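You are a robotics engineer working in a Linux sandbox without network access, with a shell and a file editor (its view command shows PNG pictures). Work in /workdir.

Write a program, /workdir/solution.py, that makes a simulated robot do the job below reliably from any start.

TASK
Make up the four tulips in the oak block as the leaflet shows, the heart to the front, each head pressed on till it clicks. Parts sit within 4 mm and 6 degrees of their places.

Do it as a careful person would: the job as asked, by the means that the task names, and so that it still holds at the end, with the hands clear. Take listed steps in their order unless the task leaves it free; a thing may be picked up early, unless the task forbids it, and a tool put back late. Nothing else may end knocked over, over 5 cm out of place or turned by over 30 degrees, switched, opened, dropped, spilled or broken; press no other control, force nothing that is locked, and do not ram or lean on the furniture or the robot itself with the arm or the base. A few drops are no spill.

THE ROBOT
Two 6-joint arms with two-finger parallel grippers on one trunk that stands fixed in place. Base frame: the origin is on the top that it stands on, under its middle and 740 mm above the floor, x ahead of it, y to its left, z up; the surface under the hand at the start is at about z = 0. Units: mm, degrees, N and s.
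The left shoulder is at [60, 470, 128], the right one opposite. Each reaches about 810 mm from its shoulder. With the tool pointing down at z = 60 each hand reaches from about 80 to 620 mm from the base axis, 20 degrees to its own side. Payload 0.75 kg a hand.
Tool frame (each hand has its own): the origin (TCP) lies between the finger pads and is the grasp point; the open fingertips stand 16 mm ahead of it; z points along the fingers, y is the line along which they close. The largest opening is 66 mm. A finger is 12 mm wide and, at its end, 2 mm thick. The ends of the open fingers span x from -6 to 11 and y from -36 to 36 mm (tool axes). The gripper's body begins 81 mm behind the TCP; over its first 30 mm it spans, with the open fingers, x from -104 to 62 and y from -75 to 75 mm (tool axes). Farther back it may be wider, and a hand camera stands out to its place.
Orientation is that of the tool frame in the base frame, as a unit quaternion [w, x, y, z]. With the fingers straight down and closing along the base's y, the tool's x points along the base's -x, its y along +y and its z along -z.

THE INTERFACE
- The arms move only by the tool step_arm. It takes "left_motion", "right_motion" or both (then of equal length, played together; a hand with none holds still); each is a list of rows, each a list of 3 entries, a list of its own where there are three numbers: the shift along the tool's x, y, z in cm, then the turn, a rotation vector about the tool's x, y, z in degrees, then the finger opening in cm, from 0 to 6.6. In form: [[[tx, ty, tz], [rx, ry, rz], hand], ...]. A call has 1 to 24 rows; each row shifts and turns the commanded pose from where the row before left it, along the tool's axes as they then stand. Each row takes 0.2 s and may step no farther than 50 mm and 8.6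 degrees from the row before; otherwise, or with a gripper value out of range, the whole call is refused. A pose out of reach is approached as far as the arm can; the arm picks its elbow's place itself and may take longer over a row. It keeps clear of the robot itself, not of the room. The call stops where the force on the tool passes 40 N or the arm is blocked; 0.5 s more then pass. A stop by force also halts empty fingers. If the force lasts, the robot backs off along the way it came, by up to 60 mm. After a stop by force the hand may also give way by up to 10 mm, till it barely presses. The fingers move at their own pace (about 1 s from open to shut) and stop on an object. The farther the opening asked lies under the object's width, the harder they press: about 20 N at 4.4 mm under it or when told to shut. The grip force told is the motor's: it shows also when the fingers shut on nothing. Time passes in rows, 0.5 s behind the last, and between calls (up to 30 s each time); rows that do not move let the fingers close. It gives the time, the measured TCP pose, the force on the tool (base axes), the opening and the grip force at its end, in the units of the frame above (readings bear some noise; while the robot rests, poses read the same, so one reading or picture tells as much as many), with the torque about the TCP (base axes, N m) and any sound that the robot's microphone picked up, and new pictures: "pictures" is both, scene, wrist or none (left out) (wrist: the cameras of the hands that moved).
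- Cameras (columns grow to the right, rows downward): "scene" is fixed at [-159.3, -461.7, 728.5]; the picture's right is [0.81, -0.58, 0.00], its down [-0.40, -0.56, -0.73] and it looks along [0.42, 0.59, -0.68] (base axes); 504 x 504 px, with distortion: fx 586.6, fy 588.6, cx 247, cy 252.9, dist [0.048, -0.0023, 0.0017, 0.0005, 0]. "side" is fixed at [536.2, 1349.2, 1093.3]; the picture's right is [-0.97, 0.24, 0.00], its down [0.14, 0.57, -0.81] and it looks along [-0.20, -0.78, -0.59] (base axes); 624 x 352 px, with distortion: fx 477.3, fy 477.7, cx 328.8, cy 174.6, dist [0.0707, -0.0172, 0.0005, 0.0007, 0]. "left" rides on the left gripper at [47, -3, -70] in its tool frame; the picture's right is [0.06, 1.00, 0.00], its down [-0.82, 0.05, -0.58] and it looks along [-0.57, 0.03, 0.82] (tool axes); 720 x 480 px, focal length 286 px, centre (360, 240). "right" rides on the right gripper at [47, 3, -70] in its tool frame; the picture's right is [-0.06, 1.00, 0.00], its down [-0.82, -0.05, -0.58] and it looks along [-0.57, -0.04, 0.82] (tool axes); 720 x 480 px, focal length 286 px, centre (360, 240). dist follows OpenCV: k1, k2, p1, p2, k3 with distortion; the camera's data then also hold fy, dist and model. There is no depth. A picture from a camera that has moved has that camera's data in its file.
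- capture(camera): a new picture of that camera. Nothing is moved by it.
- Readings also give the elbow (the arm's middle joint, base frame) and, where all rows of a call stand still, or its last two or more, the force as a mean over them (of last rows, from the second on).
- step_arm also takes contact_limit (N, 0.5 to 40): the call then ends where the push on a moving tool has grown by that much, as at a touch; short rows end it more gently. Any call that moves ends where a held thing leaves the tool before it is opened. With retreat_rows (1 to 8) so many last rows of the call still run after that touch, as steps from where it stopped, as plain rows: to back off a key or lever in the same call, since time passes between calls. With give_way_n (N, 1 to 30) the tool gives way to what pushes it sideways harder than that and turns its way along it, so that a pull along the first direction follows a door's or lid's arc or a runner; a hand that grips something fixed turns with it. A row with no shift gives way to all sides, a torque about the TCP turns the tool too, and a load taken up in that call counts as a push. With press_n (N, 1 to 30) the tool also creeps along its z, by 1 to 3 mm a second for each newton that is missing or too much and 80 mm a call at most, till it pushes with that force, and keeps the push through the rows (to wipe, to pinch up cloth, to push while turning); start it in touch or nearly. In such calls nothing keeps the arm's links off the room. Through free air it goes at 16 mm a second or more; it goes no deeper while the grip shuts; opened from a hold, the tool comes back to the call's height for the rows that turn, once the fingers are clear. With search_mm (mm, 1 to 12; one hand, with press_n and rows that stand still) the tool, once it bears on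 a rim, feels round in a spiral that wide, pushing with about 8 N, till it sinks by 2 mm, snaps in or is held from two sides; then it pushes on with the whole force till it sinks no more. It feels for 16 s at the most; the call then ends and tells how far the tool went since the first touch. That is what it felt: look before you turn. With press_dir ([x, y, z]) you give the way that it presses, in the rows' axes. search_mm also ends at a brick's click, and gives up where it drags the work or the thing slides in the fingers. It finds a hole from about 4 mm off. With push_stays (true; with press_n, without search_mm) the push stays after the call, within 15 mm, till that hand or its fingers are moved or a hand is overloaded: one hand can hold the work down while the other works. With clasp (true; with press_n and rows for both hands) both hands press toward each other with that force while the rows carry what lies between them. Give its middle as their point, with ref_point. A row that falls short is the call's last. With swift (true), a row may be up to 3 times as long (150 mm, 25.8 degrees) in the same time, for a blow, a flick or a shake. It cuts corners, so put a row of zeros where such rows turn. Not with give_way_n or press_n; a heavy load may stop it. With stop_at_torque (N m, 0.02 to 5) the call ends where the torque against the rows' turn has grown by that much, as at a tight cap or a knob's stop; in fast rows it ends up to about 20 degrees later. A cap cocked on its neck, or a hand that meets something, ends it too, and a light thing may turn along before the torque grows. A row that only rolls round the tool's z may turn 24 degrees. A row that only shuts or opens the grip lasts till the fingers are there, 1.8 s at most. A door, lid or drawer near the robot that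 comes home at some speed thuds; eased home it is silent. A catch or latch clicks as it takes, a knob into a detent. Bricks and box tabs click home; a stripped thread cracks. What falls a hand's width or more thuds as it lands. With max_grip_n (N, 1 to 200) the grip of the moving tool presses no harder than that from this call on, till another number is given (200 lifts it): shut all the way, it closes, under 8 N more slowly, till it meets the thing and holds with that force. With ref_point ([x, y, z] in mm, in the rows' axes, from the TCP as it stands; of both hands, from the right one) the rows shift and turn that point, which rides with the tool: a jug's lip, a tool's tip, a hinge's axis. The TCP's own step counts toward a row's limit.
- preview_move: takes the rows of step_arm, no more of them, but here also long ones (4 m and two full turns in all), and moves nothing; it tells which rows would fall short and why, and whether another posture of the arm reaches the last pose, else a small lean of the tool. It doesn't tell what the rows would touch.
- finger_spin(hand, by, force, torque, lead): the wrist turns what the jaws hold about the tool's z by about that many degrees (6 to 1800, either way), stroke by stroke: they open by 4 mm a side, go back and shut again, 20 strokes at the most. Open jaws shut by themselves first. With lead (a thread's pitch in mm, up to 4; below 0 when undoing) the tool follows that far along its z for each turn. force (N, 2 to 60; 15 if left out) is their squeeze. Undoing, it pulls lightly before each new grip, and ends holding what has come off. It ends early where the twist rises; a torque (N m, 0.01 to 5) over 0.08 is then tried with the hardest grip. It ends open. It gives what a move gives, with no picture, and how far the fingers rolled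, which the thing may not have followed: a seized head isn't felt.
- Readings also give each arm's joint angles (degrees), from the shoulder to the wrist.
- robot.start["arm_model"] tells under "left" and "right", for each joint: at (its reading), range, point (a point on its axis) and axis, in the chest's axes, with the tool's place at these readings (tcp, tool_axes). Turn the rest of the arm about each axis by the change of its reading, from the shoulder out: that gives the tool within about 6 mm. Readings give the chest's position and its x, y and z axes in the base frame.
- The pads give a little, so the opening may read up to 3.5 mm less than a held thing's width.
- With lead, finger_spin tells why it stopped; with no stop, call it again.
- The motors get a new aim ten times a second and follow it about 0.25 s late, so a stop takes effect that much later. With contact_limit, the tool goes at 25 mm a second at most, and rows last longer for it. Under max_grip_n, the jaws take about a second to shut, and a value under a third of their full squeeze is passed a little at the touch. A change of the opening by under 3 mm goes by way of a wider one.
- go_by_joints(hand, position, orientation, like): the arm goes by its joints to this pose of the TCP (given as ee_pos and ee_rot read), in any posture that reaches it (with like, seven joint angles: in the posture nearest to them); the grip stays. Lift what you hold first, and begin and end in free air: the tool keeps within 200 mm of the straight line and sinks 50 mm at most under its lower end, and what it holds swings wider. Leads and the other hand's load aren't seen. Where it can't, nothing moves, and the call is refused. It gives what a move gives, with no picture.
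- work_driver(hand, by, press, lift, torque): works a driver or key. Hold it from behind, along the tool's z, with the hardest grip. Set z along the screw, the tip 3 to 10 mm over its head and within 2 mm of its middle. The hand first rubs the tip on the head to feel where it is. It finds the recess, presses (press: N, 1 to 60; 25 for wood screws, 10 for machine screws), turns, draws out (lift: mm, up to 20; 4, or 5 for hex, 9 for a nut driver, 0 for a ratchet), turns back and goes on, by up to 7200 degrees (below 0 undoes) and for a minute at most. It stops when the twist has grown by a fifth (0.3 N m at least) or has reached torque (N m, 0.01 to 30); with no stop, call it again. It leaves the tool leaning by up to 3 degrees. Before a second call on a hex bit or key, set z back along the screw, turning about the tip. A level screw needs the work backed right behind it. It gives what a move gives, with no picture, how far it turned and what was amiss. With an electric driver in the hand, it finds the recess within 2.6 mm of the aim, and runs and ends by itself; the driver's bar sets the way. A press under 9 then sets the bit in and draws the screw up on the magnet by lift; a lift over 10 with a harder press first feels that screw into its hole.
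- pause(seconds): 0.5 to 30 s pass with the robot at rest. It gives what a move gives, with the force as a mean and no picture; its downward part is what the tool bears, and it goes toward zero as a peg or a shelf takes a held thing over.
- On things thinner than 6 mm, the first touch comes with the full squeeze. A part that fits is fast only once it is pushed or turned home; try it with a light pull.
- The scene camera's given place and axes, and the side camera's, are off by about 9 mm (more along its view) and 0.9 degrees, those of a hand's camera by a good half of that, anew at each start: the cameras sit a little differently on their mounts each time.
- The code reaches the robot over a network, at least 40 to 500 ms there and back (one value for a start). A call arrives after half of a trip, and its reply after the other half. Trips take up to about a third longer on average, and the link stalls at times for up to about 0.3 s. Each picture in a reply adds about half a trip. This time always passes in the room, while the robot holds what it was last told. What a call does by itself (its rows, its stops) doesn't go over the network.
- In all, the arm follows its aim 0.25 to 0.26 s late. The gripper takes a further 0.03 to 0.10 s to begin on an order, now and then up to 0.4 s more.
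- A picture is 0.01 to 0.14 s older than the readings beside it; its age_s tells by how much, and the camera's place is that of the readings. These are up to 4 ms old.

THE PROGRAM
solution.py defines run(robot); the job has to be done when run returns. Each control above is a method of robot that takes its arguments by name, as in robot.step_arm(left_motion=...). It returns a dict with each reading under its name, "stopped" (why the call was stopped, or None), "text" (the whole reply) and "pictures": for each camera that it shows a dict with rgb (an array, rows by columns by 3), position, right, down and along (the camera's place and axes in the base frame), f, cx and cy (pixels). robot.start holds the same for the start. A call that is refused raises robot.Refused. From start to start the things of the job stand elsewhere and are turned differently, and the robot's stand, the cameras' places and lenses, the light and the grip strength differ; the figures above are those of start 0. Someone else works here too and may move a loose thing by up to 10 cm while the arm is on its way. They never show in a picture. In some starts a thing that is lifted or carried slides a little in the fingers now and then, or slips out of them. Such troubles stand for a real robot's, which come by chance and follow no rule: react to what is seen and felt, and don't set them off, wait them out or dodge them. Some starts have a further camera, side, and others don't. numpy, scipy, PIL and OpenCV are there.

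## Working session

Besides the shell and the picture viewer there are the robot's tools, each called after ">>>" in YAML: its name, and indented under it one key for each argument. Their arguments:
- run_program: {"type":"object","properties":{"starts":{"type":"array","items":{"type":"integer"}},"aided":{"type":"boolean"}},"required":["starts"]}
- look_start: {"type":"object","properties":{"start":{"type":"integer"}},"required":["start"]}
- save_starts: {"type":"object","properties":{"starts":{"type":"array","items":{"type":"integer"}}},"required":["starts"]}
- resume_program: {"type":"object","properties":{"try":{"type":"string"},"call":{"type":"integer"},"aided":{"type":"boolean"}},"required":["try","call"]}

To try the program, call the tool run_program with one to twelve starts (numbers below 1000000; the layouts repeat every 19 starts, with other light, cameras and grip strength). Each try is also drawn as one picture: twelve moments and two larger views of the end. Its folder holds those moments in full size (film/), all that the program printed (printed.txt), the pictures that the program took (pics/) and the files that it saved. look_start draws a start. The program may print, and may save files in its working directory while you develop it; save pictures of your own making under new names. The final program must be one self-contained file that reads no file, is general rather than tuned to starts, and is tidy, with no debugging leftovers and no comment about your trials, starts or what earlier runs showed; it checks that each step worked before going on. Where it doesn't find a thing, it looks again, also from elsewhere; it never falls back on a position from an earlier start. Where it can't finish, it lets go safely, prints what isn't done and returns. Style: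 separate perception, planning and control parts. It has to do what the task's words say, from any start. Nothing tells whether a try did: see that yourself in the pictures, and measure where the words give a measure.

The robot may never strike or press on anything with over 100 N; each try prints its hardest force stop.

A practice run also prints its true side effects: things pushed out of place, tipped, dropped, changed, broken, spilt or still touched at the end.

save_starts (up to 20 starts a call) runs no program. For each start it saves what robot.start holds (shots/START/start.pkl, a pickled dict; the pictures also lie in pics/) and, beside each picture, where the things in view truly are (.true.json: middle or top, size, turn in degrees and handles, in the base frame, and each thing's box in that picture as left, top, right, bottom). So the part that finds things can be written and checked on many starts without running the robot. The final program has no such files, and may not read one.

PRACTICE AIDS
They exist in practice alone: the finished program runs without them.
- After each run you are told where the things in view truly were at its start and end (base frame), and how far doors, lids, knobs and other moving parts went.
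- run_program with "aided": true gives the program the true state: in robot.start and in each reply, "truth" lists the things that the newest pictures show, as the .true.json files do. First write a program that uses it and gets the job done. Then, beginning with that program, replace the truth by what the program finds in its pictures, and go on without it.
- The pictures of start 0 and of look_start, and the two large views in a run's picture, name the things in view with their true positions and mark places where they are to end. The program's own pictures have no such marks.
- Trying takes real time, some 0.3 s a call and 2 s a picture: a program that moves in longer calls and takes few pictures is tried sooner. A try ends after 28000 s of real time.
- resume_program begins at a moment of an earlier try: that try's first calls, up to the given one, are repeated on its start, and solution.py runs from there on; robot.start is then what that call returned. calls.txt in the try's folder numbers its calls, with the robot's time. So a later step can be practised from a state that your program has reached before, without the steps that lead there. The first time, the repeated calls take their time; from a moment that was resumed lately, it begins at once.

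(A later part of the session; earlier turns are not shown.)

```bash
cd /workdir; cat w/s6_job.py; cat w/dev.py
```

```text
# =============================================================================================
# The job: handling
# =============================================================================================

class Hands:
    """Picks parts up and puts them on their seats. One hand works while the other's camera watches."""

    def __init__(self, rig, table):
        self.rig, self.table = rig, table
        self.random = np.random.default_rng(0)
        # After setbacks, chance has a say in the choice of grasps and ways, so that others get tried.
        self.setbacks = 0

    @property
    def planner(self):
        return Planner(self.rig.models, self.rig.scene, self.table.block, lambda: self.random.uniform(0.0, 1.5 * self.setbacks))

    def grasp(self, arm, part, grasp):
        rig = self.rig
        rig.park(rig.other(arm))
        rig.grip(arm, part.width + 14.0)
        rig.travel(arm, backed(part.pose @ hand_on(grasp), 50))
        fit = find_again(rig.look(arm), part)
        moved = length(place(fit.pose, Z * grasp.height) - place(part.pose, Z * grasp.height))
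        note("again", fit.support, moved, fit.pose)
        if fit.support > 0.4 and moved < 6:
            self.table.put(part, fit.pose)
        elif not part.fitted:
            self.table.put(part, None)
            raise Trouble(f"the {part.name} is no longer where it was")
        tool = part.pose @ hand_on(grasp)
        rig.slide(arm, backed(tool, 30), backed(tool, 8))
        rig.settle(arm, tool, 1.0, weights=(1.0, 1.0, 1.0))
        arm.part, arm.held = part, inverse(hand_on(grasp))
        width = rig.grip(arm, 0.0, 20.0)
        note("gripped", width, arm.tool[:3, 3] - tool[:3, 3])
        if not 0.6 * part.width < width < part.width + 4:
            self.let_go(arm)
            self.table.put(part, part.pose if part.fitted else None)
            raise Trouble(f"the fingers missed the {part.name}")
        self.table.put(part, None)

    def take(self, parts, seat):
        """Sees to it that a hand holds one of these parts; returns that arm."""
        for arm in self.rig.arms:
            if arm.part in parts:
                return arm
        for part in parts:
            if part.pose is None:
                self.table.search(part)
        model, part, grasp = self.planner.pick(parts, seat)
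        arm = self.rig.arm_of(model)
        self.grasp(arm, part, grasp)
        arm.source = arm.tool
        axis = (arm.tool @ arm.held)[:3, 2]
        self.rig.slide(arm, shifted(arm.tool, 22 * (axis if axis[2] > 0.9 else Z)), pace=4.0, learn=0.3)
        self.rig.slide(arm, shifted(arm.tool, Z * 23))
        return arm

    def let_go(self, arm, pose=None):
        """Opens the fingers and draws the hand back; the part is then at this pose, or where the hand had it."""
        part, pose = arm.part, arm.tool @ arm.held if pose is None else pose
        self.rig.grip(arm, part.width + 10.0)
        arm.part = None
        self.table.put(part, pose)
        self.rig.draw_back(arm, part)

    def put_back(self, arm):
        """Returns the held part to where it came from."""
        part = arm.part
        self.rig.park(self.rig.other(arm))
        self.rig.travel(arm, shifted(arm.source, Z * 45))
        self.rig.slide(arm, shifted(arm.source, Z * 2), pace=4.0, learn=0.0)
        self.let_go(arm)
        self.table.put(part, None)

    def bring(self, arm, seat):
        """Takes the held part over a seat; returns the way, and the poses from which the other hand can watch."""
        rig = self.rig
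        try:
            way, watches = self.planner.fitting(arm.model, arm.part, arm.held, seat)
        except Trouble:
            self.put_back(arm)
            raise
        note("way", way.cost, bearing(way.tool[:3, 2]), way.depth, arm.model.reach(way.tool))
        rig.park(rig.other(arm))
        rig.grip(rig.other(arm), WIDE_OPEN)
        rig.travel(arm, shifted(way.tool, Z * 2 * HOVER))
        return way, watches

    def see_held(self, arm, views, play):
        """Measures anew how the part sits in the hand; returns whether it was seen."""
        pads = arm.tool @ frame(origin=(PAD_MIDDLE, 0.0, 7.0))
        fit = find_held(views, arm.part, arm.tool @ arm.held, pads, play)
        if fit.support < 0.55:
            fit = max(fit, find_held(views, arm.part, arm.tool @ arm.held, pads, 3.0), key=lambda fit: fit.support)
        change = inverse(pads) @ fit.pose @ inverse(arm.tool @ arm.held) @ pads
        note("held", fit.support, change[:3, 3], turn_vector(change))
        if fit.support > 0.35:
            arm.held = inverse(arm.tool) @ fit.pose
            if abs(turn_vector(change)[1]) > 9:
                raise Trouble(f"the {arm.part.name} has turned in the fingers")
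        return fit.support > 0.35

    def over(self, arm, seat, gap):
        """The tool pose that has the held part in line with a seat, its foot so far above it."""
        part = arm.tool @ arm.held
        return frame(turn_onto(part[:3, 2], seat[:3, 2]) @ part[:3, :3], place(seat, Z * gap)) @ inverse(arm.held)

    def line_up(self, arm, find_seat, gaps):
        """Corrects the hand by both cameras until the part is right over its seat; returns the seat or None."""
        rig, unseen = self.rig, 0
        for attempt in range(9):
            views = rig.look(arm, rig.other(arm))
            if not arm.holds:
                raise Trouble(f"the {arm.part.name} has slipped")
            seat = find_seat(views)
            if seat is None or not self.see_held(arm, views, 1.0 if attempt == unseen else 0.4):
                note("unseen", seat)
                unseen += 1
                if unseen > 1 + attempt // 3:
                    break
                continue
            off = inverse(seat) @ arm.tool @ arm.held
            aside, lean = length(off[:2, 3]), angle_between(off[:3, 2], Z)
            note("off", off[:3, 3], lean, seat)
            if aside < 0.5 + 0.07 * attempt and lean < 2.5 + 0.2 * attempt and off[2, 3] < gaps[1] + 2:
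                return seat
            rough = aside > 2.5 or lean > 5
            rig.settle(arm, self.over(arm, seat, gaps[0 if rough else 1]), 0.8 if rough else 0.45, arm.foot, tries=4)
        return None

    def depth(self, arm, seat):
        return -place(inverse(seat) @ arm.tool, arm.foot)[2]

    def lower(self, arm, seat, depths):
        """Lowers the held part in small steps and rubs it in where it lags; returns how deep it has got."""
        start = self.over(arm, seat, 0.0)
        for depth in depths:
            self.rig.nudge(arm, shifted(start, -seat[:3, 2] * depth), arm.foot, (1.0, 1.0, 0.7), 0.0)
            note("lower", depth, place(inverse(seat) @ arm.tool, arm.foot), arm.force)
            if self.depth(arm, seat) < depth - 2.5:
                self.rig.rub(arm, arm.foot, 1.5)
                note("rubbed", depth, place(inverse(seat) @ arm.tool, arm.foot), arm.force)
            if self.depth(arm, seat) < depth - 4.5:
                break
        return self.depth(arm, seat)

    def mate(self, arm, seat, find_seat, enter):
        """Gets the held part started on its seat by enter(measured seat); returns that frame and the way."""
        rig = self.rig
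        way, watches = self.bring(arm, seat)
        try:
            for watch in rig.visit(rig.other(arm), watches):
                note("watch", bearing(watch[:3, 2]), angle_between(watch[:3, 2], -Z), rig.other(arm).model.reach(watch))
                rig.slide(arm, shifted(way.tool, Z * HOVER), pace=5.0)
                for _ in range(2):
                    found = self.line_up(arm, find_seat, (10.0, 3.5))
                    if found is None:
                        break
                    if enter(found):
                        return found, way
                    rig.look(arm, rig.other(arm))
                    rig.slide(arm, self.over(arm, found, 10.0), pace=4.0, learn=0.0)
            raise Trouble(f"the {arm.part.name} would not go on")
        except Trouble:
            if not arm.holds:
                # A part that slips over its seat may well have fallen onto it.
                return seat.pose, None
            rig.slide(arm, shifted(arm.tool, Z * (2 * HOVER + self.depth(arm, seat.pose))), pace=5.0, learn=0.0)
            raise

    def push_home(self, part, excess):
        """Takes hold of a part that sits too high, and pushes it down."""
        home = shifted(part.pose, -Z * excess)
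        lift = BLOCK_TOP + 12 - part.pose[2, 3] if isinstance(part, Stem) else 0.0
        model, _, grasp = self.planner.pick([part], lift=lift)
        arm = self.rig.arm_of(model)
        self.grasp(arm, part, grasp)
        try:
            self.rig.slide(arm, shifted(arm.tool, -Z * min(excess, 20.0)), pace=4.0, learn=0.0)
            self.rig.press(arm, 20.0 if isinstance(part, Head) else 2.5, 8.0)
            self.rig.relax(arm)
        finally:
            self.let_go(arm, home)

    def swing(self, leaf, angle):
        """Turns a leaf on its stem by swinging the hand that holds its collar, in as many strokes as it takes."""
        rig, foot = self.rig, leaf.pose[:3, 3] * (1, 1, 0) + Z * BLOCK_TOP
        _, model, pitch, first, last = min(self.planner.swings(leaf, foot, angle),
                                           key=lambda swing: swing[0] + length(rig.arm_of(swing[1]).tool[:3, 3] - foot) / 900)
        arm = rig.arm_of(model)
        note("swing", angle, arm.side, pitch, first, last)
        arc = [collar_hand(foot, azimuth, pitch) for azimuth in np.linspace(first, last, int(abs(last - first) / 4) + 2)]
        rig.park(rig.other(arm))
        rig.grip(arm, leaf.width + 11.0)
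        rig.travel(arm, backed(arc[0], rig.space(arm, ignore=[leaf.name]).retreat(arc[0])))
        rig.slide(arm, backed(arc[0], 20), backed(arc[0], 8))
        try:
            for stroke in range(round(angle / (last - first))):
                if stroke:
                    rig.slide(arm, *arc[::-1], learn=0.3)
                rig.settle(arm, arc[0], 1.0, weights=(1.0, 1.0, 1.0))
                note("collar", rig.grip(arm, 0.0, 10.0))
                rig.slide(arm, *arc[1:], learn=0.0)
                note("swung", arm.tool[:3, 3] - arc[-1][:3, 3], bearing(arm.tool[:3, 2]), arm.width, arm.force)
                rig.grip(arm, leaf.width + 11.0)
        finally:
            rig.grip(arm, leaf.width + 11.0)
            rig.draw_back(arm, leaf)
        self.table.put(leaf, flat_frame(*foot[:2], bearing(leaf.pose[:3, 0]) + angle, BLOCK_TOP))
        return arm

    def move_block(self, hold, steps):
        """Squeezes the block between both hands and takes it through these poses, with these pitches of the hands."""
        rig, block = self.rig, self.table.block
        steps = [(block, steps[0][1])] + (steps[1:] or steps)

        def carry(steps, force, gap=0.0):
            rig.carry({arm: [end_hand(pose, hold, arm.side, pitches[k], gap) for pose, pitches in steps] for k, arm in enumerate(rig.arms)},
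                      {arm: [pose[:3, 0] * hold.left_end * force * (2 * k - 1) for pose, _ in steps] for k, arm in enumerate(rig.arms)})

        def span():
            left, right = (place(arm.tool, (PAD_MIDDLE, 0.0, -2.0)) for arm in rig.arms)
            return flat_frame(*(left + right)[:2] / 2, bearing(left - right))

        rig.park(rig.right)
        besides = {arm: end_hand(block, hold, arm.side, pitch, 7.0) for arm, pitch in zip(rig.arms, steps[0][1])}
        for arm, beside in besides.items():
            rig.grip(arm, 0.0, 10.0)
            rig.travel(arm, backed(beside, 32))
        if not holes_agree(rig.look(*rig.arms), place(block, HOLES)):
            raise Trouble("the block has been moved")
        for arm, beside in besides.items():
            rig.slide(arm, beside, pace=8.0)
            rig.settle(arm, beside, 1.5, weights=(1.0, 1.0, 1.0), tries=2)
        try:
            for force in (0.0, 6.0, 11.0):
                carry(steps[:1], force)
            grip = inverse(span()) @ block
            note("squeezed", grip, rig.left.force, rig.right.force, rig.left.tool[:3, 3], rig.right.tool[:3, 3])
            carry([(between(a, b, share), np.multiply(p, 1 - share) + np.multiply(q, share))
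                   for (a, p), (b, q) in zip(steps, steps[1:]) for share in (1 / 3, 2 / 3, 1.0)], 11.0)
            goal, pitches = steps[-1]
            lead = np.zeros(3)
            for _ in range(4):
                behind = inverse(span() @ grip) @ goal
                lag = np.r_[behind[:2, 3], bearing(behind[:3, 0])]
                note("lag", lag, span() @ grip, rig.left.force, rig.right.force)
                if length(lag * (0.3, 0.3, 1.0)) < 1.0:
                    break
                lead = np.clip(lead + 0.7 * lag, -8.0, 8.0)
                carry([(goal @ flat_frame(*lead), pitches)] * 2, 11.0)
            self.table.put_block(span() @ grip)
            carry([(self.table.block, pitches)] * 2, 0.0, 6.0)
        finally:
            for arm in rig.arms:
                rig.slide(arm, backed(arm.tool, 32), pace=9.0, learn=0.3)


# =============================================================================================
# The job: the leaflet's steps
# =============================================================================================

class Job:
    def __init__(self, robot):
        self.rig = Rig(robot, Scene())
        self.table = Table(self.rig)
        self.hands = Hands(self.rig, self.table)
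        self.leaves = [None] * len(HOLES)
        self.verdicts = []

    def persist(self, step, *arguments):
        """Tries a step until it has worked."""
        for setbacks in range(6):
            self.hands.setbacks = setbacks
            try:
                if setbacks:
                    self.regroup(setbacks % 3 == 0)
                return step(*arguments)
            except Trouble as trouble:
                reason = trouble
                note("SETBACK", step.__name__, arguments, str(trouble))
        raise reason

    def regroup(self, afresh):
        """After a setback: forgets a part that has slipped, and puts one that is held back if asked to start afresh."""
        for arm in self.rig.arms:
            if arm.holds and afresh:
                self.hands.put_back(arm)
            elif arm.part is not None and not arm.holds:
                arm.part.last_seen = place(arm.tool @ arm.held, arm.part.probes[:, :3].mean(0))
                arm.part = None

    def unfit(self, part):
        part.fitted = False
        self.table.put(part, None)
        raise Trouble(f"the {part.name} is not in its place")

    def missing_at(self, block, within):
        """How many parts could not be fitted with the block at this pose; near places share a verdict."""
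        table = self.table
        if all(length(spot - block[:2, 3]) > within for spot, _ in self.verdicts):
            self.verdicts.append((block[:2, 3], rehearse(self.rig.models, table.scene, block, table.stems, table.leaves, table.heads)))
        return min(self.verdicts, key=lambda verdict: length(verdict[0] - block[:2, 3]))[1]

    def turn_block(self):
        """Brings the block, heart to the front, to a place where all the parts can be fitted."""
        rig, table, bearable = self.rig, self.table, 0
        for stroke in range(8):
            rig.park(rig.left)
            rig.grip(rig.right, WIDE_OPEN)
            table.seek_block(rig.right)
            askew = abs(wrap(bearing(table.block[:3, 0]) - HEART_TO_FRONT))
            note("block", table.block, askew)
            tell("oak block")
            if askew < 2.0 + 0.2 * stroke and (stroke > 5 or self.missing_at(table.block, 2.0) <= bearable):
                return
            spaces = [rig.space(arm, 0.0, ignore=["block"], other=NO_BALLS) for arm in rig.arms]
            planner, ways = BlockPlanner(spaces, rig.scene.obstacles(["block", "table"]), table.block), []
            while len(ways) < 8 and all(missing > bearable for missing, _ in ways):
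                planner.shunned = [spot for spot, missing in self.verdicts if missing > bearable]
                way = planner.search()
                ways.append((self.missing_at(planner.pose(way[-1][0]), 8.0), way))
            bearable, way = min(ways, key=lambda pair: pair[0])
            note("stroke", bearable, len(way), planner.pose(way[-1][0]))
            self.hands.move_block(*planner.first_stroke(way))
        raise Trouble("the block could not be turned")

    def insert_stem(self, number):
        hands, table = self.hands, self.table
        stem = table.stems[number]
        seat = seat_for(stem, table.block, number)
        if not stem.fitted:
            arm = hands.take([stem], seat)
            hole, way = hands.mate(arm, seat, lambda views: find_hole(views, seat.pose),
                                   lambda hole: hands.lower(arm, hole, (-1, 2, 5, 8, 11)) > 7)
            if way:
                self.rig.slide(arm, hands.over(arm, hole, -way.depth), pace=3.0, learn=0.0)
            stem.fitted = True
            hands.let_go(arm, frame(origin=(*hole[:2, 3], BLOCK_TOP - HOLE_DEPTH)))
        self.check_stem(stem)

    def check_stem(self, stem):
        top = place(stem.pose, Z * stem.shoulder)
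        excesses = (stem_excess(view, stem) for view in self.table.close_looks(top, (55, 65), 2, [stem]))
        excess = next((excess for excess in excesses if excess is not None), None)
        note("stem excess", excess)
        if excess is None:
            self.unfit(stem)
        if excess > 3.5:
            self.table.put(stem, shifted(stem.pose, Z * excess))
            self.hands.push_home(stem, excess)
            raise Trouble(f"the {stem.name} stood too high")

    def top_of(self, number):
        stem = self.table.stems[number]
        return stem.pose @ frame(origin=Z * stem.size)

    def thread_leaf(self, number):
        hands, table, stem = self.hands, self.table, self.table.stems[number]
        seat = seat_for(table.leaves[0], table.block, number)._replace(pose=self.top_of(number))
        if self.leaves[number] is None:
            arm = hands.take([leaf for leaf in table.leaves if not leaf.fitted], seat)
            leaf = arm.part
            top, way = hands.mate(arm, seat, lambda views: find_stem_top(views, stem),
                                  lambda top: hands.lower(arm, top, (0, 3, 6, 9, 13)) > 8)
            foot = shifted(stem.pose, Z * HOLE_DEPTH)
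            self.leaves[number], leaf.fitted = leaf, True
            try:
                if way:
                    line = frame(turn_onto(Z, top[:3, 3] - foot[:3, 3]), top[:3, 3])
                    self.rig.slide(arm, hands.over(arm, line, -way.depth), pace=6.0, learn=0.0)
                    note("down", place(inverse(line) @ arm.tool, arm.foot), arm.force)
            finally:
                hands.let_go(arm, foot @ flat_frame(0, 0, bearing((arm.tool @ arm.held)[:3, 0])))
        self.point_leaf(number)

    def see_leaf(self, number):
        """Measures a threaded leaf; returns by how much it has yet to be turned."""
        table, leaf, stem = self.table, self.leaves[number], self.table.stems[number]
        hole, views = shifted(stem.pose, Z * HOLE_DEPTH), []
        target = hole[:3, 3] + Z * 42
        for view in table.close_looks(target, (25, 40, 55, 65), 3, [leaf, stem]):
            views.append(view)
            if len(views) >= 3:
                block = refit_block(views, table.block)
                fit = find_threaded_leaf(views, hole, stem.size - HOLE_DEPTH)
                if fit:
                    table.put_block(block.pose if block.support > 0.15 else table.block)
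                    table.put(leaf, fit.pose)
                    error = wrap(bearing(table.block[:3, 0]) + LEAF_DIRECTIONS[number] - bearing(np.cross(fit.pose[:3, 1], Z)))
                    note("leaf", number, error, fit.support, bearing(np.cross(fit.pose[:3, 1], Z)), block.support, bearing(block.pose[:3, 0]), fit.pose)
                    tell_leaf(hole)
                    return error
        self.leaves[number] = None
        self.unfit(leaf)

    def point_leaf(self, number):
        for attempt in range(8):
            error, leaf = self.see_leaf(number), self.leaves[number]
            if leaf.pose[2, 3] > BLOCK_TOP + 3.5:
                self.hands.push_home(leaf, leaf.pose[2, 3] - BLOCK_TOP)
            elif abs(error) > 2.0 + 0.25 * attempt:
                self.hands.swing(leaf, error)
            else:
                return
        raise Trouble(f"leaf {number + 1} could not be pointed the right way")

    def press_head(self, number):
        rig, hands, stem, head = self.rig, self.hands, self.table.stems[number], self.table.heads[number]
        seat = seat_for(head, self.table.block, number)._replace(pose=self.top_of(number))

        def enter(top):
            snaps = rig.snaps
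            if hands.lower(arm, top, (0.0, 1.5, 3.0)) > -1.0 and rig.snaps == snaps:
                rig.press(arm, 20.0, 8.0 - hands.depth(arm, top))
            note("seated", hands.depth(arm, top), rig.snaps - snaps)
            rig.relax(arm)
            return rig.snaps > snaps

        if not head.fitted:
            arm = hands.take([head], seat)
            top, _ = hands.mate(arm, seat, lambda views: find_stem_top(views, stem), enter)
            head.fitted = True
            hands.let_go(arm, frame(origin=(*top[:2, 3], seat.pose[2, 3] - PIN_LENGTH)))
        self.check_head(number)

    def check_head(self, number):
        table, head, views = self.table, self.table.heads[number], []
        target = head.pose[:3, 3] + Z * 10
        for view in table.close_looks(target, (60, 70), 2, [head, table.stems[number]]):
            views.append(view)
            fit = fit_part(views, head, head.pose, [2, 2, 0.01, 4, 4, 3], (9, 5, 3, 2))
            excess = fit.pose[2, 3] - self.top_of(number)[2, 3] + PIN_LENGTH
            note("head", number, fit.support, excess, fit.pose)
            if len(views) >= 2 and fit.support > 0.3:
                table.put(head, fit.pose)
                if excess < 2.0:
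                    return
                self.hands.push_home(head, 0.0)
                raise Trouble(f"the {head.name} sat too high")
        self.unfit(head)

    def steps(self):
        """The leaflet's steps in their order, then a last look at what the later ones may have upset."""
        yield "looking over the table", self.table.survey
        yield "turning the block", self.turn_block
        for number in STEM_ORDER:
            yield f"stem {number + 1}", self.insert_stem, number
        for number in LEAF_ORDER:
            yield f"leaf {number + 1}", self.thread_leaf, number
        for number in HEAD_ORDER:
            yield f"the {HEAD_COLOURS[number]} head", self.press_head, number
        for number in (0, 1, 2, 3):
            yield f"the last check of leaf {number + 1}", self.thread_leaf, number

    def clear_hands(self):
        for arm in self.rig.arms:
            for move in [self.hands.put_back] * arm.holds + [self.rig.park]:
                try:
                    move(arm)
                except Trouble as trouble:
                    print(f"The {arm.side} hand could not be cleared: {trouble}")


def run(robot):
    job = Job(robot)
    steps = list(job.steps())
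    for k, (name, step, *arguments) in enumerate(steps):
        try:
            job.persist(step, *arguments)
            job.done = k + 1
            checkpoint(job, name)
        except Trouble as trouble:
            print(f"Stopped because {trouble}. Not done: {', '.join(name for name, *_ in steps[k:])}.")
            break
    else:
        print("The four tulips are made up.")
    job.clear_hands()


import os, pickle, time, traceback
np.set_printoptions(precision=2, suppress=True, linewidth=170)
LOG = []
class Spy:
    def __init__(s, robot):
        s.robot, s.start, s.Refused, s.n = robot, robot.start, robot.Refused, 0
        s.keep(robot.start, 'start', {})
    def keep(s, r, name, kw):
        d = dict(r); d['pictures'] = {k: {a: b for a, b in p.items() if a != 'rgb'} for k, p in r.get('pictures', {}).items()}
        d.update(n=s.n, call=name, kw={k: v for k, v in kw.items() if not k.endswith('motion')}, wall=time.time(), cpu=time.process_time())
        for p in r.get('pictures', {}).values(): p['n'] = s.n
        LOG.append(d); Spy.last = r
        for t in r.get('truth') or []: TRUTH.setdefault(t['name'], []).append((s.n, t))
    def __getattr__(s, name):
        def call(**kw):
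            if os.path.exists('/workdir/STOP') or os.path.exists('STOP') or time.time() - LOG[0]['wall'] > 6000: raise RuntimeError('stopped by hand')
            r = getattr(s.robot, name)(**kw); s.n += 1; s.keep(r, name, kw); return r
        return call
TRUTH = {}
NOTES = []
def _short(v):
    if isinstance(v, np.ndarray) and v.shape == (4, 4): return 'T%s z%s x%s' % (v[:3, 3].round(1), v[:3, 2].round(2), v[:3, 0].round(2))
    if isinstance(v, float): return '%.2f' % v
    if isinstance(v, (list, tuple)): return '[' + ', '.join(map(_short, v)) + ']'
    return str(v)
def note(*a):
    n = LOG[-1]['n'] if LOG else -1
    NOTES.append((n,) + tuple(tuple(x) if hasattr(x, '_fields') else x for x in a))
    with open('notes.txt', 'a') as f: f.write('%d t%.0f %s\n' % (n, next((r['time_s'] for r in LOG[::-1] if 'time_s' in r), 0), ' '.join(map(_short, a))))
def savelog():
    pickle.dump(dict(log=LOG, notes=NOTES), open('log.pkl', 'wb'))
def start_number(): return int(os.getcwd().split('start')[-1].split('_')[0])
class _P(pickle.Pickler):
    def persistent_id(s, o):
        if isinstance(o, Spy): return '@robot'
        if isinstance(o, type) and globals().get(o.__name__) is o and o.__module__ == __name__: return o.__name__
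def checkpoint(job, name):
    n = LOG[-1]['n']; note('CHECKPOINT', name)
    with open('ck_%d.pkl' % n, 'wb') as f: _P(f).dump(job)
    savelog()
def restore(robot, run, n):
    class U(pickle.Unpickler):
        def persistent_load(s, k): return robot if k == '@robot' else globals()[k]
    robot.n = n; LOG[-1]['n'] = n
    job = U(open('/workdir/runs/%s/ck_%d.pkl' % (run, n), 'rb')).load()
    note('calibrate', [], [a.model.errors.copy() for a in job.rig.arms], job.table.block)
    NOTES.append((n, 'models', [a.model.__dict__ for a in job.rig.arms]))
    return job
def tell(*names):
    for name in names:
        L = TRUTH.get(name)
        for n, t in (L or []):
            if n == L[-1][0]: note('truth', n, name, t.get('centre'), 'yaw', t.get('yaw'), 'tilt', t.get('tilt'), t.get('foot_top_z'))
def tell_leaf(hole):
    for t in Spy.last.get('truth') or []:
        if t['name'] == 'tulip leaf' and length(np.array(t['centre'][:2]) - hole[:2, 3]) < 22: note('truth leaf', t['centre'], 'dir', wrap(t['yaw'] + 90), 'tilt', t['tilt'])
def go_on(job):
    steps = list(job.steps())
    for k, (name, step, *arguments) in list(enumerate(steps))[job.done:]:
        try: job.persist(step, *arguments); job.done = k + 1; checkpoint(job, name)
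        except Trouble as trouble: print('Stopped', name, trouble); break
    job.clear_hands()
STEM_NAMES = ['short stem', 'longest stem', 'long stem', 'shortest stem']
_main = globals().get('experiment') or run
def run(robot):
    try: _main(Spy(robot))
    except Exception:
        note('CRASH', traceback.format_exc()); print(traceback.format_exc()[-600:])
    finally:
        import resource; note('end cpu', time.process_time(), 'MB', resource.getrusage(0).ru_maxrss // 1024, 'wall', time.time() - LOG[0]['wall']); savelog()
```

```bash
cd /workdir; sed -n 272,306p w/s2_parts.py; echo -----; sed -n 290,310p w/s3_planning.py; echo ----; cat w/x_data.py; cat tmp/d5.py; ls tmp; cat tmp/lib.py
```

```text
def find_head(views, head, region):
    """Looks for a head that stands, lies or leans in a region; returns its fit or None."""
    petals, back, found = Petals(views, head.colour), frame(origin=-Z * HEAD_MIDDLE), []
    for seed, (tilts, play, rarity) in itertools.product(petals.seeds(region, 4), (
            ([0], 1.5, 0.0), ([HEAD_LYING], 2.0, 0.0), ([30, 60, 135, 175], 8.0, 0.3))):
        poses = np.array([frame(axes, seed + shift) for axes in attitudes(tilts, 18, [0]) for shift in box_corners(*[(-5, 0, 5)] * 3)]) @ back
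        pose = poses[petals.costs(poses).argmin()]
        middle = place(pose, Z * HEAD_MIDDLE)
        pose, cost = petals.improve(pose, head.probes, [play, play, 10, 3, 3, 3], flat_frame(*middle[:2], 0.0, middle[2]))
        found.append((cost + rarity, pose))
    cost, pose = min(found, key=lambda pair: pair[0], default=(3.0, None))
    return Fit(pose, [], 1.0 - cost / 3.0) if cost < 1.7 else None


def trace_stem(view, pose):
    """Where the green begins and ends along a line's z axis, and how white it is beyond each end."""
    stations = np.arange(-260.0, 260.0, 0.5)
    points = place(pose, stations[:, None] * Z)
    colours, seen = view.sample(view.colour, view.project(points)), view.shows(points)
    green = cv2.medianBlur((is_green(colours) & seen).astype(np.uint8)[None], 9)[0]
    green = cv2.morphologyEx(green[None], cv2.MORPH_CLOSE, np.ones((1, 41), np.uint8))[0]
    middle = len(stations) // 2
    first, last = middle - np.argmin(green[middle::-1]), middle + np.argmin(green[middle:])
    if first < 20 or last > len(stations) - 20 or not (seen[first - 12:first].all() and seen[last:last + 12].all()):
        return None
    whiteness = [colours[k + 2:k + 9, 2].mean() for k in (first - 10, last)]
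    return stations[first], stations[last], whiteness


def green_lines(view, distances):
    """Yields the end pixels of the thin, straight green things in a picture, the plainest first."""
    inside = np.nan_to_num(-distances).astype(np.float32)
    ridge = ((inside >= cv2.dilate(inside, np.ones((3, 3), np.uint8)) - 0.6) & (inside > 0) & (inside < 7)).astype(np.uint8)
    for _ in range(10):
-----
            yield pose


# A way to hold a part: the pads meet its axis at a height, so deep in the hand's z. The fingers are
# pitched from its axis and head along spin; cost tells how little it suits the job.
Grasp = namedtuple("Grasp", "height pitch spin depth cost")


def hand_on(grasp):
    """The tool's pose in the part's frame."""
    return frame(hand_axes(grasp.spin, grasp.pitch), Z * grasp.height) @ frame(origin=(-PAD_MIDDLE, 0.0, -grasp.depth))


def grasps_for(part, spin_wanted=0.0):
    spins = range(-180, 180, 10)
    if isinstance(part, Stem):
        return [Grasp(h, p, s, d, abs(h - 34) / 12 + abs(p - 56) / 6 + abs(d - 8) / 5)
                for h, p, s, d in itertools.product(range(20, 39, 2), (52, 56, 61), spins, (8, 11, 13))]
    if isinstance(part, Head):
        return [Grasp(h, p, s, d, abs(h - 29) / 5 + abs(p - 42) / 12 + abs(d - 2) / 5)
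                for h, p, s, d in itertools.product((26, 29, 32), (15, 25, 35, 42, 50, 60), spins, (2, 6))]
----


def true_leaf(hole):
    return min((t for t in Spy.last.get('truth') or [] if t['name']=='tulip leaf'),key=lambda t:length(np.array(t['centre'][:2])-hole[:2]),default=dict(yaw=0,tilt=-1,centre=[0,0,0]))
def drops(job):
    rig,T,H=job.rig,job.table,job.hands; rnd=np.random.default_rng(start_number())
    parts=[T.stems[rnd.integers(2)],T.leaves[0],T.heads[1],T.stems[2+rnd.integers(2)],T.heads[rnd.choice([0,2,3])],T.leaves[1]]
    for k,part in enumerate(parts):
        try:
            arm=H.take([part],None); a=arm.tool
            share=rnd.choice([0,0.3,0.6,1.0]); goal=a[:3,3]*(1-share)+place(T.block,Z*60)*share+np.r_[rnd.normal(0,12,2),rnd.uniform(10,110)]
            tilt=turn(Y*rnd.uniform(0,30))
            for pose in (frame(turn(Z*rnd.uniform(-30,30))@a[:3,:3],goal),frame(a[:3,:3],goal),frame(hand_axes(0,20),goal+Z*40),shifted(a,Z*30)):
                j=arm.model.reach(pose)
                if j is not None and rig.space(arm).clearance(j)>8: rig.travel(arm,pose); break
            spot=place(arm.tool@arm.held,part.probes[:,:3].mean(0))
            rig.grip(arm,WIDE_OPEN); arm.part=None; robot=rig.robot; rig.take_in(robot.pause(seconds=3))
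            rig.scene.put_box('unseen',frame(origin=(300,0,0)),(500,600,20))
            rig.slide(arm,shifted(arm.tool,Z*30))
            looker=rig.left if spot[1]>20 else rig.right; n0=LOG[-1]['n']
            rig.scene.put_box('unseen',frame(origin=(300,0,0)),(500,600,85))
            T.views_of(looker,(*spot[:2],20.),330,3); n1=LOG[-1]['n']
            T.views_of(looker,(*spot[:2],20.),250,3); rig.scene.drop('unseen')
            note('DROP',part.name,spot,n0,n1,LOG[-1]['n']); checkpoint(job,'drop')
        except Trouble as e: note('SETBACK',part.name,str(e)); rig.scene.drop('unseen'); job.regroup(False)
def swings(job,number,count):
    rig,T=job.rig,job.table; leaf=job.leaves[number]; rnd=np.random.default_rng(start_number())
    foot=leaf.pose[:3,3]*(1,1,0)+Z*BLOCK_TOP; arm=rig.right
    sp=job.hands.planner.space(arm.model,leaf.width+11,[leaf.name]); pitch=58.
    free=[a for a in range(-40,90,4) if sp.room([backed(collar_hand(foot,a,pitch),d) for d in(0,24)],2)>2 and arm.model.reach(collar_hand(foot,a,pitch))[2]>50]
    lo,hi=min(free),max(free); note('free',free)
    rig.park(rig.left); rig.grip(arm,leaf.width+11); az=(lo+hi)/2
    rig.travel(arm,backed(collar_hand(foot,az,pitch),36)); rig.slide(arm,backed(collar_hand(foot,az,pitch),8)); rig.look(arm)
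    for k in range(count):
        big=k%4==3; ang=(hi-lo-4)*(1 if start_number()%2 else -1) if big else rnd.uniform(-7,7)
        first=(lo+2 if ang>0 else hi-2) if big else rnd.uniform(lo+7,hi-7); force=10. if big else rnd.choice([3.,10.]); dz=0 if big else rnd.choice([-3,0,3])
        f=foot+Z*dz
        rig.slide(arm,*[collar_hand(f,a,pitch) for a in np.linspace(az,first,int(abs(az-first)/6)+2)[1:]],learn=0.3)
        arc=[collar_hand(f,a,pitch) for a in np.linspace(first,first+ang,int(abs(ang)/4)+2)]
        rig.settle(arm,arc[0],1.0,weights=(1.,1.,1.)); rig.look(arm); n=LOG[-1]['n']; y=[true_leaf(foot)]; a0=arm.tool
        rig.grip(arm,0.,force); y.append(true_leaf(foot))
        rig.slide(arm,*arc[1:],learn=0.); y.append(true_leaf(foot)); a1=arm.tool
        rig.grip(arm,leaf.width+11); y.append(true_leaf(foot)); az=first+ang
        note('SW',n,first,ang,force,dz,[wrap(t['yaw']+90) for t in y],[t['tilt'] for t in y],bearing(a0[:3,2]),bearing(a1[:3,2]),a0[:3,3]-arc[0][:3,3],a1[:3,3]-arc[-1][:3,3])
    rig.draw_back(arm,leaf)
def experiment(robot):
    job=Job(robot); job.persist(job.table.survey); job.done=1; checkpoint(job,'survey')
    if start_number()%19 not in (4,5,9,12): return drops(job)
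    job.persist(job.turn_block); checkpoint(job,'block')
    job.persist(job.insert_stem,3); checkpoint(job,'stem')
    job.point_leaf=job.see_leaf; job.persist(job.thread_leaf,3); del job.point_leaf; checkpoint(job,'leaf')
    swings(job,3,28); job.see_leaf(3); checkpoint(job,'swings')
    for k in (1,0):
        job.persist(job.insert_stem,k)
    for k in (0,1,3):
        job.persist(job.press_head,k); checkpoint(job,'head')
from drops import *
for s in (0,20,22,25,26,27,32,35,5,23,28,31):
    R=Run('020_start%d'%s); p=[n for n in R.notes if n[1]=='parts'][0]; sh=[x for x in R.shots(R.ncal+1,p[0]) if x[1]=='left']
    off=R.block[:3,3]-np.array(truth(R.log[0],'oak block')['centre'])*(1,1,0); old=dict(p[2])
    for V in (sh[:2],sh[-3:]):
        stems=[Stem(x) for x in STEM_LENGTHS]; T0=time.time(); F=find_stems([R.view(*x) for x in V],stems)
        print(s,len(sh),[(round(F[x].support,2),round(length(F[x].pose[:3,3]-old[x.name][:3,3])),round(angle_between(F[x].pose[:3,2],old[x.name][:3,2]))) if x in F else None for x in stems],'%.1f'%(time.time()-T0))
a.png
a1.py
a2.py
a3.py
a4.py
a5.py
a6.py
a7.py
a8.py
all.sh
b.png
blockfit.py
cal.pkl
common.py
d1.py
d1.txt
d2.py
d2.txt
d3.py
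d4.py
d5.py
drops.py
dry.py
drymap.py
e1.py
ed.py
fin.py
fing.py
fing2.py
follow.pkl
h.txt
hp.py
l.txt
lay.pkl
lay.py
lay2.pkl
lay3.pkl
lay3.py
leafshape.py
lib.py
map.sh
map.txt
mem.txt
moves.py
mv2.py
s.txt
slips.py
stem.png
sw.py
t1.py
t10.py
t11.py
t12.py
t13.py
t14.py
t15.py
t16.py
t17.py
t18.py
t19.py
t2.py
t20.py
t21.py
t22.py
t23.py
t24.py
t25.py
t26.py
t27.py
t28.py
t29.py
t3.py
t30.py
t31.py
t32.py
t33.py
t34.py
t4.py
t40.py
t5.py
t6.py
t7.py
t8.py
t9.py
track.py
up.py
import sys,glob,pickle,json,time,os
sys.path.insert(0,'/workdir')
from tools_m import montage
for _f in sorted(glob.glob('/workdir/w/s[0-9]*.py')): exec(compile(open(_f).read(),_f,'exec'))
np.set_printoptions(precision=2, suppress=True, linewidth=170)
def truth(r,name):
    for t in r.get('truth',[]):
        if t['name']==name: return t
def draw(view,fits=(),pts=(),scale=1,flip=False):
    im=cv2.resize(view.rgb[...,::-1].copy(),None,fx=scale,fy=scale,interpolation=cv2.INTER_CUBIC)
    def dot(p,c,r=1): cv2.circle(im,tuple(np.round(np.clip((p+.5)*scale-.5,-9e3,9e3)).astype(int)),r,c,-1)
    for f in fits:
        if f is None: continue
        for m in f.marks:
            if m.view is view:
                for p in m.pixels: dot(p,(255,0,255))
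    for P in pts:
        for p in view.project(np.atleast_2d(P)): dot(p,(255,255,0))
    return im[::-1,::-1].copy() if flip else im
class Run:
    def __init__(s,d):
        s.d=sorted(glob.glob(f'/workdir/runs/{d}*'),key=len)[0] if not d.startswith('/') else d; D=pickle.load(open(s.d+'/log.pkl','rb')); s.log=[dict(pictures={},n=i) for i in range(D['log'][0]['n'])]+D['log']; s.notes=D['notes']
        ms=[n for n in s.notes if n[1]=='models']
        if ms:
            s.models={}
            for d in ms[0][2]: m=ArmModel.__new__(ArmModel); m.__dict__.update(d); s.models[m.side]=m
        else: s.models={k:ArmModel(k,s.log[0]) for k in('left','right')}
        s.files={}
        for k in s.models:
            fs=sorted(glob.glob(s.d+f'/pics/*_{k}.png'),key=lambda f:int(os.path.basename(f).split('_')[0])); ns=[r['n'] for r in s.log if k in r['pictures']]
            s.files.update({(n,k):f for n,f in zip(ns[::-1],fs[::-1])})
        c=[n for n in s.notes if n[1]=='calibrate']
        if c: s.models['left'].errors,s.models['right'].errors=c[-1][3]; s.ncal=c[-1][0]; s.block=c[-1][4]
    def view(s,n,side=None):
        r=s.log[n]; side=side or [k for k in r['pictures'] if k in s.models][0]
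        r=dict(r); r['pictures']={side:dict(r['pictures'][side],rgb=cv2.imread(s.files[n,side])[...,::-1].copy())}
        o=s.models['left' if side=='right' else 'right']; T=o.tool(o.true_joints(o.joints_in(r)))
        v=View(s.models[side],r,[place(T,x) for x in hand_solids(r[o.side+'_gripper_width'])]); v.n=n; v.truth=r.get('truth'); return v
    def shots(s,a=1,b=10**9): return [(r['n'],k) for r in s.log if a<=r['n']<=b for k in r['pictures'] if k in s.models]
    def true(s,name,n=None):
        for r in s.log[:None if n is None else n+1][::-1]:
            t=truth(r,name)
            if t: return t
def note(*a): pass
def zoom(v,c,mm,pts=(),marks=(),size=400):
    q=v.project(c); k=size/2/(mm*v.scale(c)); h=size/2
    im=cv2.warpAffine(v.rgb[...,::-1].copy(),np.array([[-k,0,h+q[0]*k],[0,-k,h+q[1]*k]]),(size,size),flags=cv2.INTER_CUBIC)
    for P in pts:
        for u in v.project(np.atleast_2d(P)): cv2.circle(im,tuple(np.round(np.clip(h-(u-q)*k,-9e3,9e3)).astype(int)),1,(255,0,255),-1)
    for m in marks:
        if m.view is v:
            for u in m.pixels: cv2.circle(im,tuple(np.round(h-(u-q)*k).astype(int)),1,(255,255,0),-1)
    return im
def outl(v,T,solids): return place(T,outline(v,T,solids)[0])
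def plot(series,title='',size=(260,215)):
    W,H=size; im=np.full((H,W,3),255,np.uint8); xs=np.concatenate([s[0] for s in series]); ys=np.concatenate([s[1] for s in series])
    x0,x1,y0,y1=xs.min(),xs.max()+1e-6,ys.min(),ys.max()+1e-6
    f=lambda x,y:(int(8+(x-x0)/(x1-x0)*(W-16)),int(H-18-(y-y0)/(y1-y0)*(H-42)))
    cv2.line(im,f(0,y0),f(0,y1),(200,200,200)); cv2.line(im,f(x0,0),f(x1,0),(200,200,200))
    for (x,y),c in zip(series,((200,0,0),(0,0,220),(0,150,0))):
        P=[f(a,b) for a,b in zip(x,y)]
        for a,b in zip(P,P[1:]): cv2.line(im,a,b,c)
        for a in P: cv2.circle(im,a,2,c,-1)
    cv2.putText(im,title,(4,13),0,.42,(0,0,0)); cv2.putText(im,'x %.2f..%.2f y %.2f..%.2f'%(x0,x1,y0,y1),(4,H-4),0,.42,(0,0,0)); cv2.rectangle(im,(0,0),(W-1,H-1),(0,0,0))
    return im
def load_job(run,n):
    class U(pickle.Unpickler):
        def persistent_load(s,k): return None if k=='@robot' else globals()[k]
    return U(open('/workdir/runs/%s/ck_%d.pkl'%(run,n),'rb')).load()
```

```bash
cd /workdir; for d in runs/019*; do tail -1 $d/notes.txt; done; cat tmp/slips.py; cat tmp/drops.py; grep -h "held" runs/020_start{5,23,28,31}/notes.txt | awk '$4<0.6' | head -40; cat tmp/ed.py; ls runs
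```

```text
693 t2108 end cpu 580.87 wall 2838.69
883 t2490 end cpu 176.67 wall 2943.60
586 t1880 end cpu 124.18 wall 2050.28
1316 t3739 end cpu 186.72 wall 4169.30
exec(open('/workdir/tmp/lib.py').read())
for d in sys.argv[1:]:
    R=Run(d); print('==',d)
    for side,m in R.models.items():
        prev=None; since=None
        for r in R.log:
            if side+'_gripper_width' not in r: continue
            if r[side+'_finger_force']<5 or r[side+'_gripper_width']<2: prev=None; since=None; continue
            since=since or r['time_s']
            T=m.tool(m.true_joints(m.joints_in(r)))
            ts=[t for t in r.get('truth') or [] if any(k in t['name'] for k in('tulip','stem')) and 'rest' not in t['name']]
            if not ts: continue
            P=[(t['name'],place(inverse(T),np.array(t['centre'],float))) for t in ts]
            w=r[side+'_gripper_width']; kind='head' if w>22 else 'leaf' if w>8.5 else 'stem'
            P=[p for p in P if kind in p[0]]
            if not P: continue
            nm,p=min(P,key=lambda a:length(a[1]-prev) if prev is not None else length(a[1]*(1,4,1)))
            if prev is not None and length(p-prev)>3.5: print(side,r['n'],'held %.0f s'%(r['time_s']-since),nm,prev.round(1),'->',p.round(1),'z %.0f'%T[2,3])
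            prev=p
from lib import *
NAMES={'161':'short stem','211':'longest stem','186':'long stem','136':'shortest stem'}
def events():
    for s in (0,20,22,25,26,27,32,35):
        R=Run('020_start%d'%s)
        for n in R.notes:
            if n[1]=='DROP':
                name,spot,n0,n1,n2=n[2:7]
                tn=NAMES.get(name[:3]) or ('tulip leaf' if 'leaf' in name else name.replace(' head',' tulip head'))
                if tn=='tulip leaf':
                    before=[t['centre'] for t in R.log[0]['truth'] if t['name']==tn]
                    L=[t for r in R.log[n0:n2+1] for t in r.get('truth') or [] if t['name']==tn]
                    L=[t for t in L if min(length(np.subtract(t['centre'],b)) for b in before)>5]
                    t=min(L,key=lambda t:length((t['centre']-spot)[:2]),default=None)
                else:
                    t=next((truth(r,tn) for r in R.log[n0:n2+1][::-1] if truth(r,tn)),None)
                yield s,R,name,spot,n0,n1,n2,t
if __name__=='__main__':
    for s,R,name,spot,n0,n1,n2,t in events():
        print(s,name,spot.round(0),n0,n1,n2,t and (t['centre'],t['yaw'],t['tilt']),t and round(length((t['centre']-spot)[:2])))
465 t1358 held 0.58 [-2.75  0.02 -1.81] [1.03 0.09 0.69]
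468 t1364 held 0.56 [ 1.74 -0.03  1.69] [-0.79 -0.25 -0.64]
480 t1388 held 0.57 [0.89 0.16 0.86] [-0.34 -0.2  -0.45]
482 t1392 held 0.57 [ 0.42 -0.07  0.12] [-0.82  0.05 -0.51]
684 t1939 held 0.47 [-0.21 -0.29 -0.15] [4.4  6.21 3.45]
687 t1945 held 0.47 [ 2.22  0.13 -1.44] [-0.75 -7.05  0.68]
690 t1951 held 0.49 [-0.91 -0.19 -0.63] [0.01 4.56 0.6 ]
695 t1961 held 0.41 [1.03 0.23 0.15] [-0.02 -5.75 -0.35]
699 t1969 held 0.49 [-2.38  0.2   2.33] [-3.01 10.29 -3.98]
712 t2009 held 0.56 [0.23 0.26 1.13] [ 0.05 -1.27 -0.09]
716 t2017 held 0.58 [-0.04 -0.51 -0.42] [-0.89  0.    0.71]
def sub(f,a,b,c=1):
    f='/workdir/w/'+f if '/' not in f else f
    s=open(f).read(); assert a in s,(f,a); open(f,'w').write(s.replace(a,b,c))
def cut(f,a,z,b):
    """replace from the start of a up to (not including) z"""
    f='/workdir/w/'+f if '/' not in f else f
    s=open(f).read(); i=s.index(a); j=s.index(z,i+1) if z else len(s); open(f,'w').write(s[:i]+b+s[j:])
003_start0
004_start0
005_start0
006_start12
006_start13
006_start2
006_start6
007_start0
008_start0
009_start1
010_start0
010_start10
010_start11
010_start12
010_start2
010_start3
010_start4
010_start5
010_start6
010_start7
010_start8
010_start9
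011_start12
011_start2
011_start4
011_start5
011_start9
012_start2
012_start5
013_start5
014_start5
015_start12
015_start2
015_start4
015_start5
015_start9
016_start4
017_start4
018_start0
018_start12
018_start2
018_start3
018_start5
019_start0
019_start12
019_start2
019_start5
020_start0
020_start20
020_start22
020_start23
020_start25
020_start26
020_start27
020_start28
020_start31
020_start32
020_start35
020_start5
```

```bash
cd /workdir/tmp; python3 slips.py 020_start5 020_start23 020_start28 020_start31 2>&1 | cut -c1-150 | head -40; grep -n "SETBACK" ../runs/020*/notes.txt | cut -c1-170; grep -h -E "held" ../runs/020_start{5,23,28,31}/notes.txt | awk '{gsub(/[][]/," "); if ($9>8 || $9<-8) print}'; cat hp.py
```

```text
== 020_start5
left 108 held 11 s shortest stem [-26.4  -5.2  -5.3] -> [-21.9  -4.   -3.9] z 146
left 432 held 11 s longest stem [-61.1  -5.1 -33.7] -> [-57.4  -3.9 -29.9] z 118
left 477 held 11 s short stem [-53.7  -4.4 -18.2] -> [-50.7  -4.1 -14.7] z 169
right 145 held 13 s tulip leaf [-24.1   6.9   8.6] -> [-25.4  -0.1  10. ] z 183
right 146 held 18 s tulip leaf [-25.4  -0.1  10. ] -> [-30.6  -0.9  10. ] z 197
right 215 held 4 s tulip leaf [-31.6  -0.4   6.6] -> [-29.8  -0.7   3.2] z 61
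right 247 held 4 s tulip leaf [-28.6   4.1   2.1] -> [-28.4   4.7  -1.5] z 60
right 533 held 12 s pink tulip head [10.2 -3.2  0.2] -> [9.9 0.5 1. ] z 223
== 020_start23
left 153 held 12 s shortest stem [-13.2  -2.6  -0.2] -> [-19.1   4.   -6.3] z 125
left 479 held 12 s longest stem [-47.5  -2.4 -27.9] -> [-56.5  -5.8 -33.6] z 150
left 519 held 12 s short stem [-41.5  -1.6 -13.9] -> [-47.8  -5.4 -19.8] z 109
right 187 held 12 s tulip leaf [-23.1  -8.    5.2] -> [-25.5  -4.7   1.9] z 201
right 320 held 4 s tulip leaf [-23.3  13.7  -5. ] -> [-26.5  15.7  -2.4] z 61
right 355 held 4 s tulip leaf [-16.9  11.1 -17.1] -> [-19.   13.7 -14.7] z 61
right 390 held 4 s tulip leaf [-13.    2.3 -20.6] -> [-15.1   4.6 -18.3] z 62
right 453 held 4 s tulip leaf [-20.6  -5.9 -13.7] -> [-22.6  -4.2 -10.8] z 61
right 652 held 245 s pink tulip head [2.4 3.5 6.3] -> [3.2 0.7 8.5] z 137
right 682 held 12 s pink tulip head [ 8.1  0.  12.9] -> [ 5.2  2.1 12.6] z 275
right 725 held 133 s pink tulip head [ 1.8  3.1 11.4] -> [-9.4  3.1  3. ] z 221
== 020_start28
left 137 held 12 s shortest stem [-16.9  -0.7  -1.9] -> [-18.2  -1.9  -9.7] z 127
left 455 held 12 s longest stem [-51.5  -0.8 -30.4] -> [-51.6   1.9 -37.2] z 130
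left 513 held 12 s short stem [-45.1   0.7 -13.8] -> [-46.6   2.8 -22.1] z 122
right 176 held 12 s tulip leaf [-26.2 -15.6   5.2] -> [-21.7 -10.1   2.2] z 171
right 177 held 16 s tulip leaf [-21.7 -10.1   2.2] -> [-23.4  -6.8   0.9] z 198
right 244 held 6 s tulip leaf [-25.5  -5.3  -5. ] -> [-24.5 -12.5  -5.6] z 64
right 272 held 6 s tulip leaf [-15.2  -2.7 -17.9] -> [-15.1  -9.8 -18.7] z 64
right 307 held 6 s tulip leaf [-16.8  11.9 -18.8] -> [-16.2   4.6 -19.1] z 66
right 338 held 6 s tulip leaf [-25.8  13.3  -3.7] -> [-25.8   5.4  -4.5] z 65
right 372 held 6 s tulip leaf [-29.4   1.9   3.2] -> [-28.1  -6.5   2.4] z 68
right 397 held 6 s tulip leaf [-24.7  -6.   -8.4] -> [-23.9 -14.   -8.5] z 63
right 430 held 6 s tulip leaf [-15.2   0.8 -21. ] -> [-15.1  -6.9 -20.7] z 66
right 546 held 14 s pink tulip head [ 9.3  2.1 -3.2] -> [5.4 5.3 2.2] z 247
right 680 held 12 s white tulip head [8.6 4.4 2.4] -> [5.5 3.9 4.7] z 287
right 746 held 12 s red tulip head [-1.1 -4.4  7.9] -> [4.  6.6 0.6] z 152
right 747 held 17 s red tulip head [4.  6.6 0.6] -> [ 8.   2.3 -1.1] z 204
== 020_start31
left 144 held 11 s shortest stem [-23.4  -2.5  -5.5] -> [-23.9   0.5   0.9] z 162
../runs/020_start0/notes.txt:22:142 t456 SETBACK white head the white head is no longer where it was
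../runs/020_start22/notes.txt:45:222 t647 SETBACK leaf 2 the leaf 2 is no longer where it was
../runs/020_start23/notes.txt:22:115 t410 SETBACK turn_block [] the block has been moved
../runs/020_start23/notes.txt:357:613 t1713 SETBACK press_head [0] the pink head would not go on
../runs/020_start23/notes.txt:368:631 t1764 SETBACK press_head [0] the pink head would not go on
../runs/020_start23/notes.txt:379:649 t1815 SETBACK press_head [0] the pink head would not go on
../runs/020_start23/notes.txt:397:699 t1965 SETBACK press_head [0] the pink head would not go on
../runs/020_start23/notes.txt:408:715 t2010 SETBACK press_head [0] the pink head would not go on
../runs/020_start23/notes.txt:419:733 t2058 SETBACK press_head [0] the pink head would not go on
../runs/020_start25/notes.txt:47:216 t654 SETBACK leaf 2 the leaf 2 is no longer where it was
../runs/020_start28/notes.txt:360:607 t1711 SETBACK press_head [0] the pink head has turned in the fingers
../runs/020_start28/notes.txt:441:700 t1972 SETBACK press_head [1] the white head has turned in the fingers
../runs/020_start28/notes.txt:511:798 t2231 SETBACK press_head [3] the red head sat too high
../runs/020_start5/notes.txt:337:570 t1332 SETBACK press_head [1] the white head is no longer where it was
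../runs/020_start5/notes.txt:339:587 t1379 SETBACK press_head [1] there is no room to grasp the white head
../runs/020_start5/notes.txt:340:587 t1379 SETBACK press_head [1] there is no room to grasp the white head
../runs/020_start5/notes.txt:341:587 t1379 SETBACK press_head [1] there is no room to grasp the white head
../runs/020_start5/notes.txt:342:587 t1379 SETBACK press_head [1] there is no room to grasp the white head
../runs/020_start5/notes.txt:343:587 t1379 SETBACK press_head [1] there is no room to grasp the white head
606 t1708 held 0.68   0.15  0.13 -1.85   -0.29  9.05  0.86 
699 t1969 held 0.49  -2.38  0.2   2.33   -3.01 10.29 -3.98 
from lib import *
R=Run(sys.argv[1]); a,b=int(sys.argv[2]),int(sys.argv[3]); hn=sys.argv[4]+' tulip head'; sn=sys.argv[5]
for r in R.log[a:b+1]:
    h,s=truth(r,hn),truth(r,sn); heard=[l for l in r['text'].splitlines() if l.startswith('heard')]
    m=R.models['right']; T=m.tool(m.true_joints(m.joints_in(r)))
    print(r['n'],'%.0f'%r['time_s'],T[:3,3].round(1),'w%.1f'%r['right_gripper_width'],h and (h['centre'],h['tilt']),s and (s['centre'],s['tilt']),heard or '',r['stopped'] or '',list(r['pictures']) or '')
```

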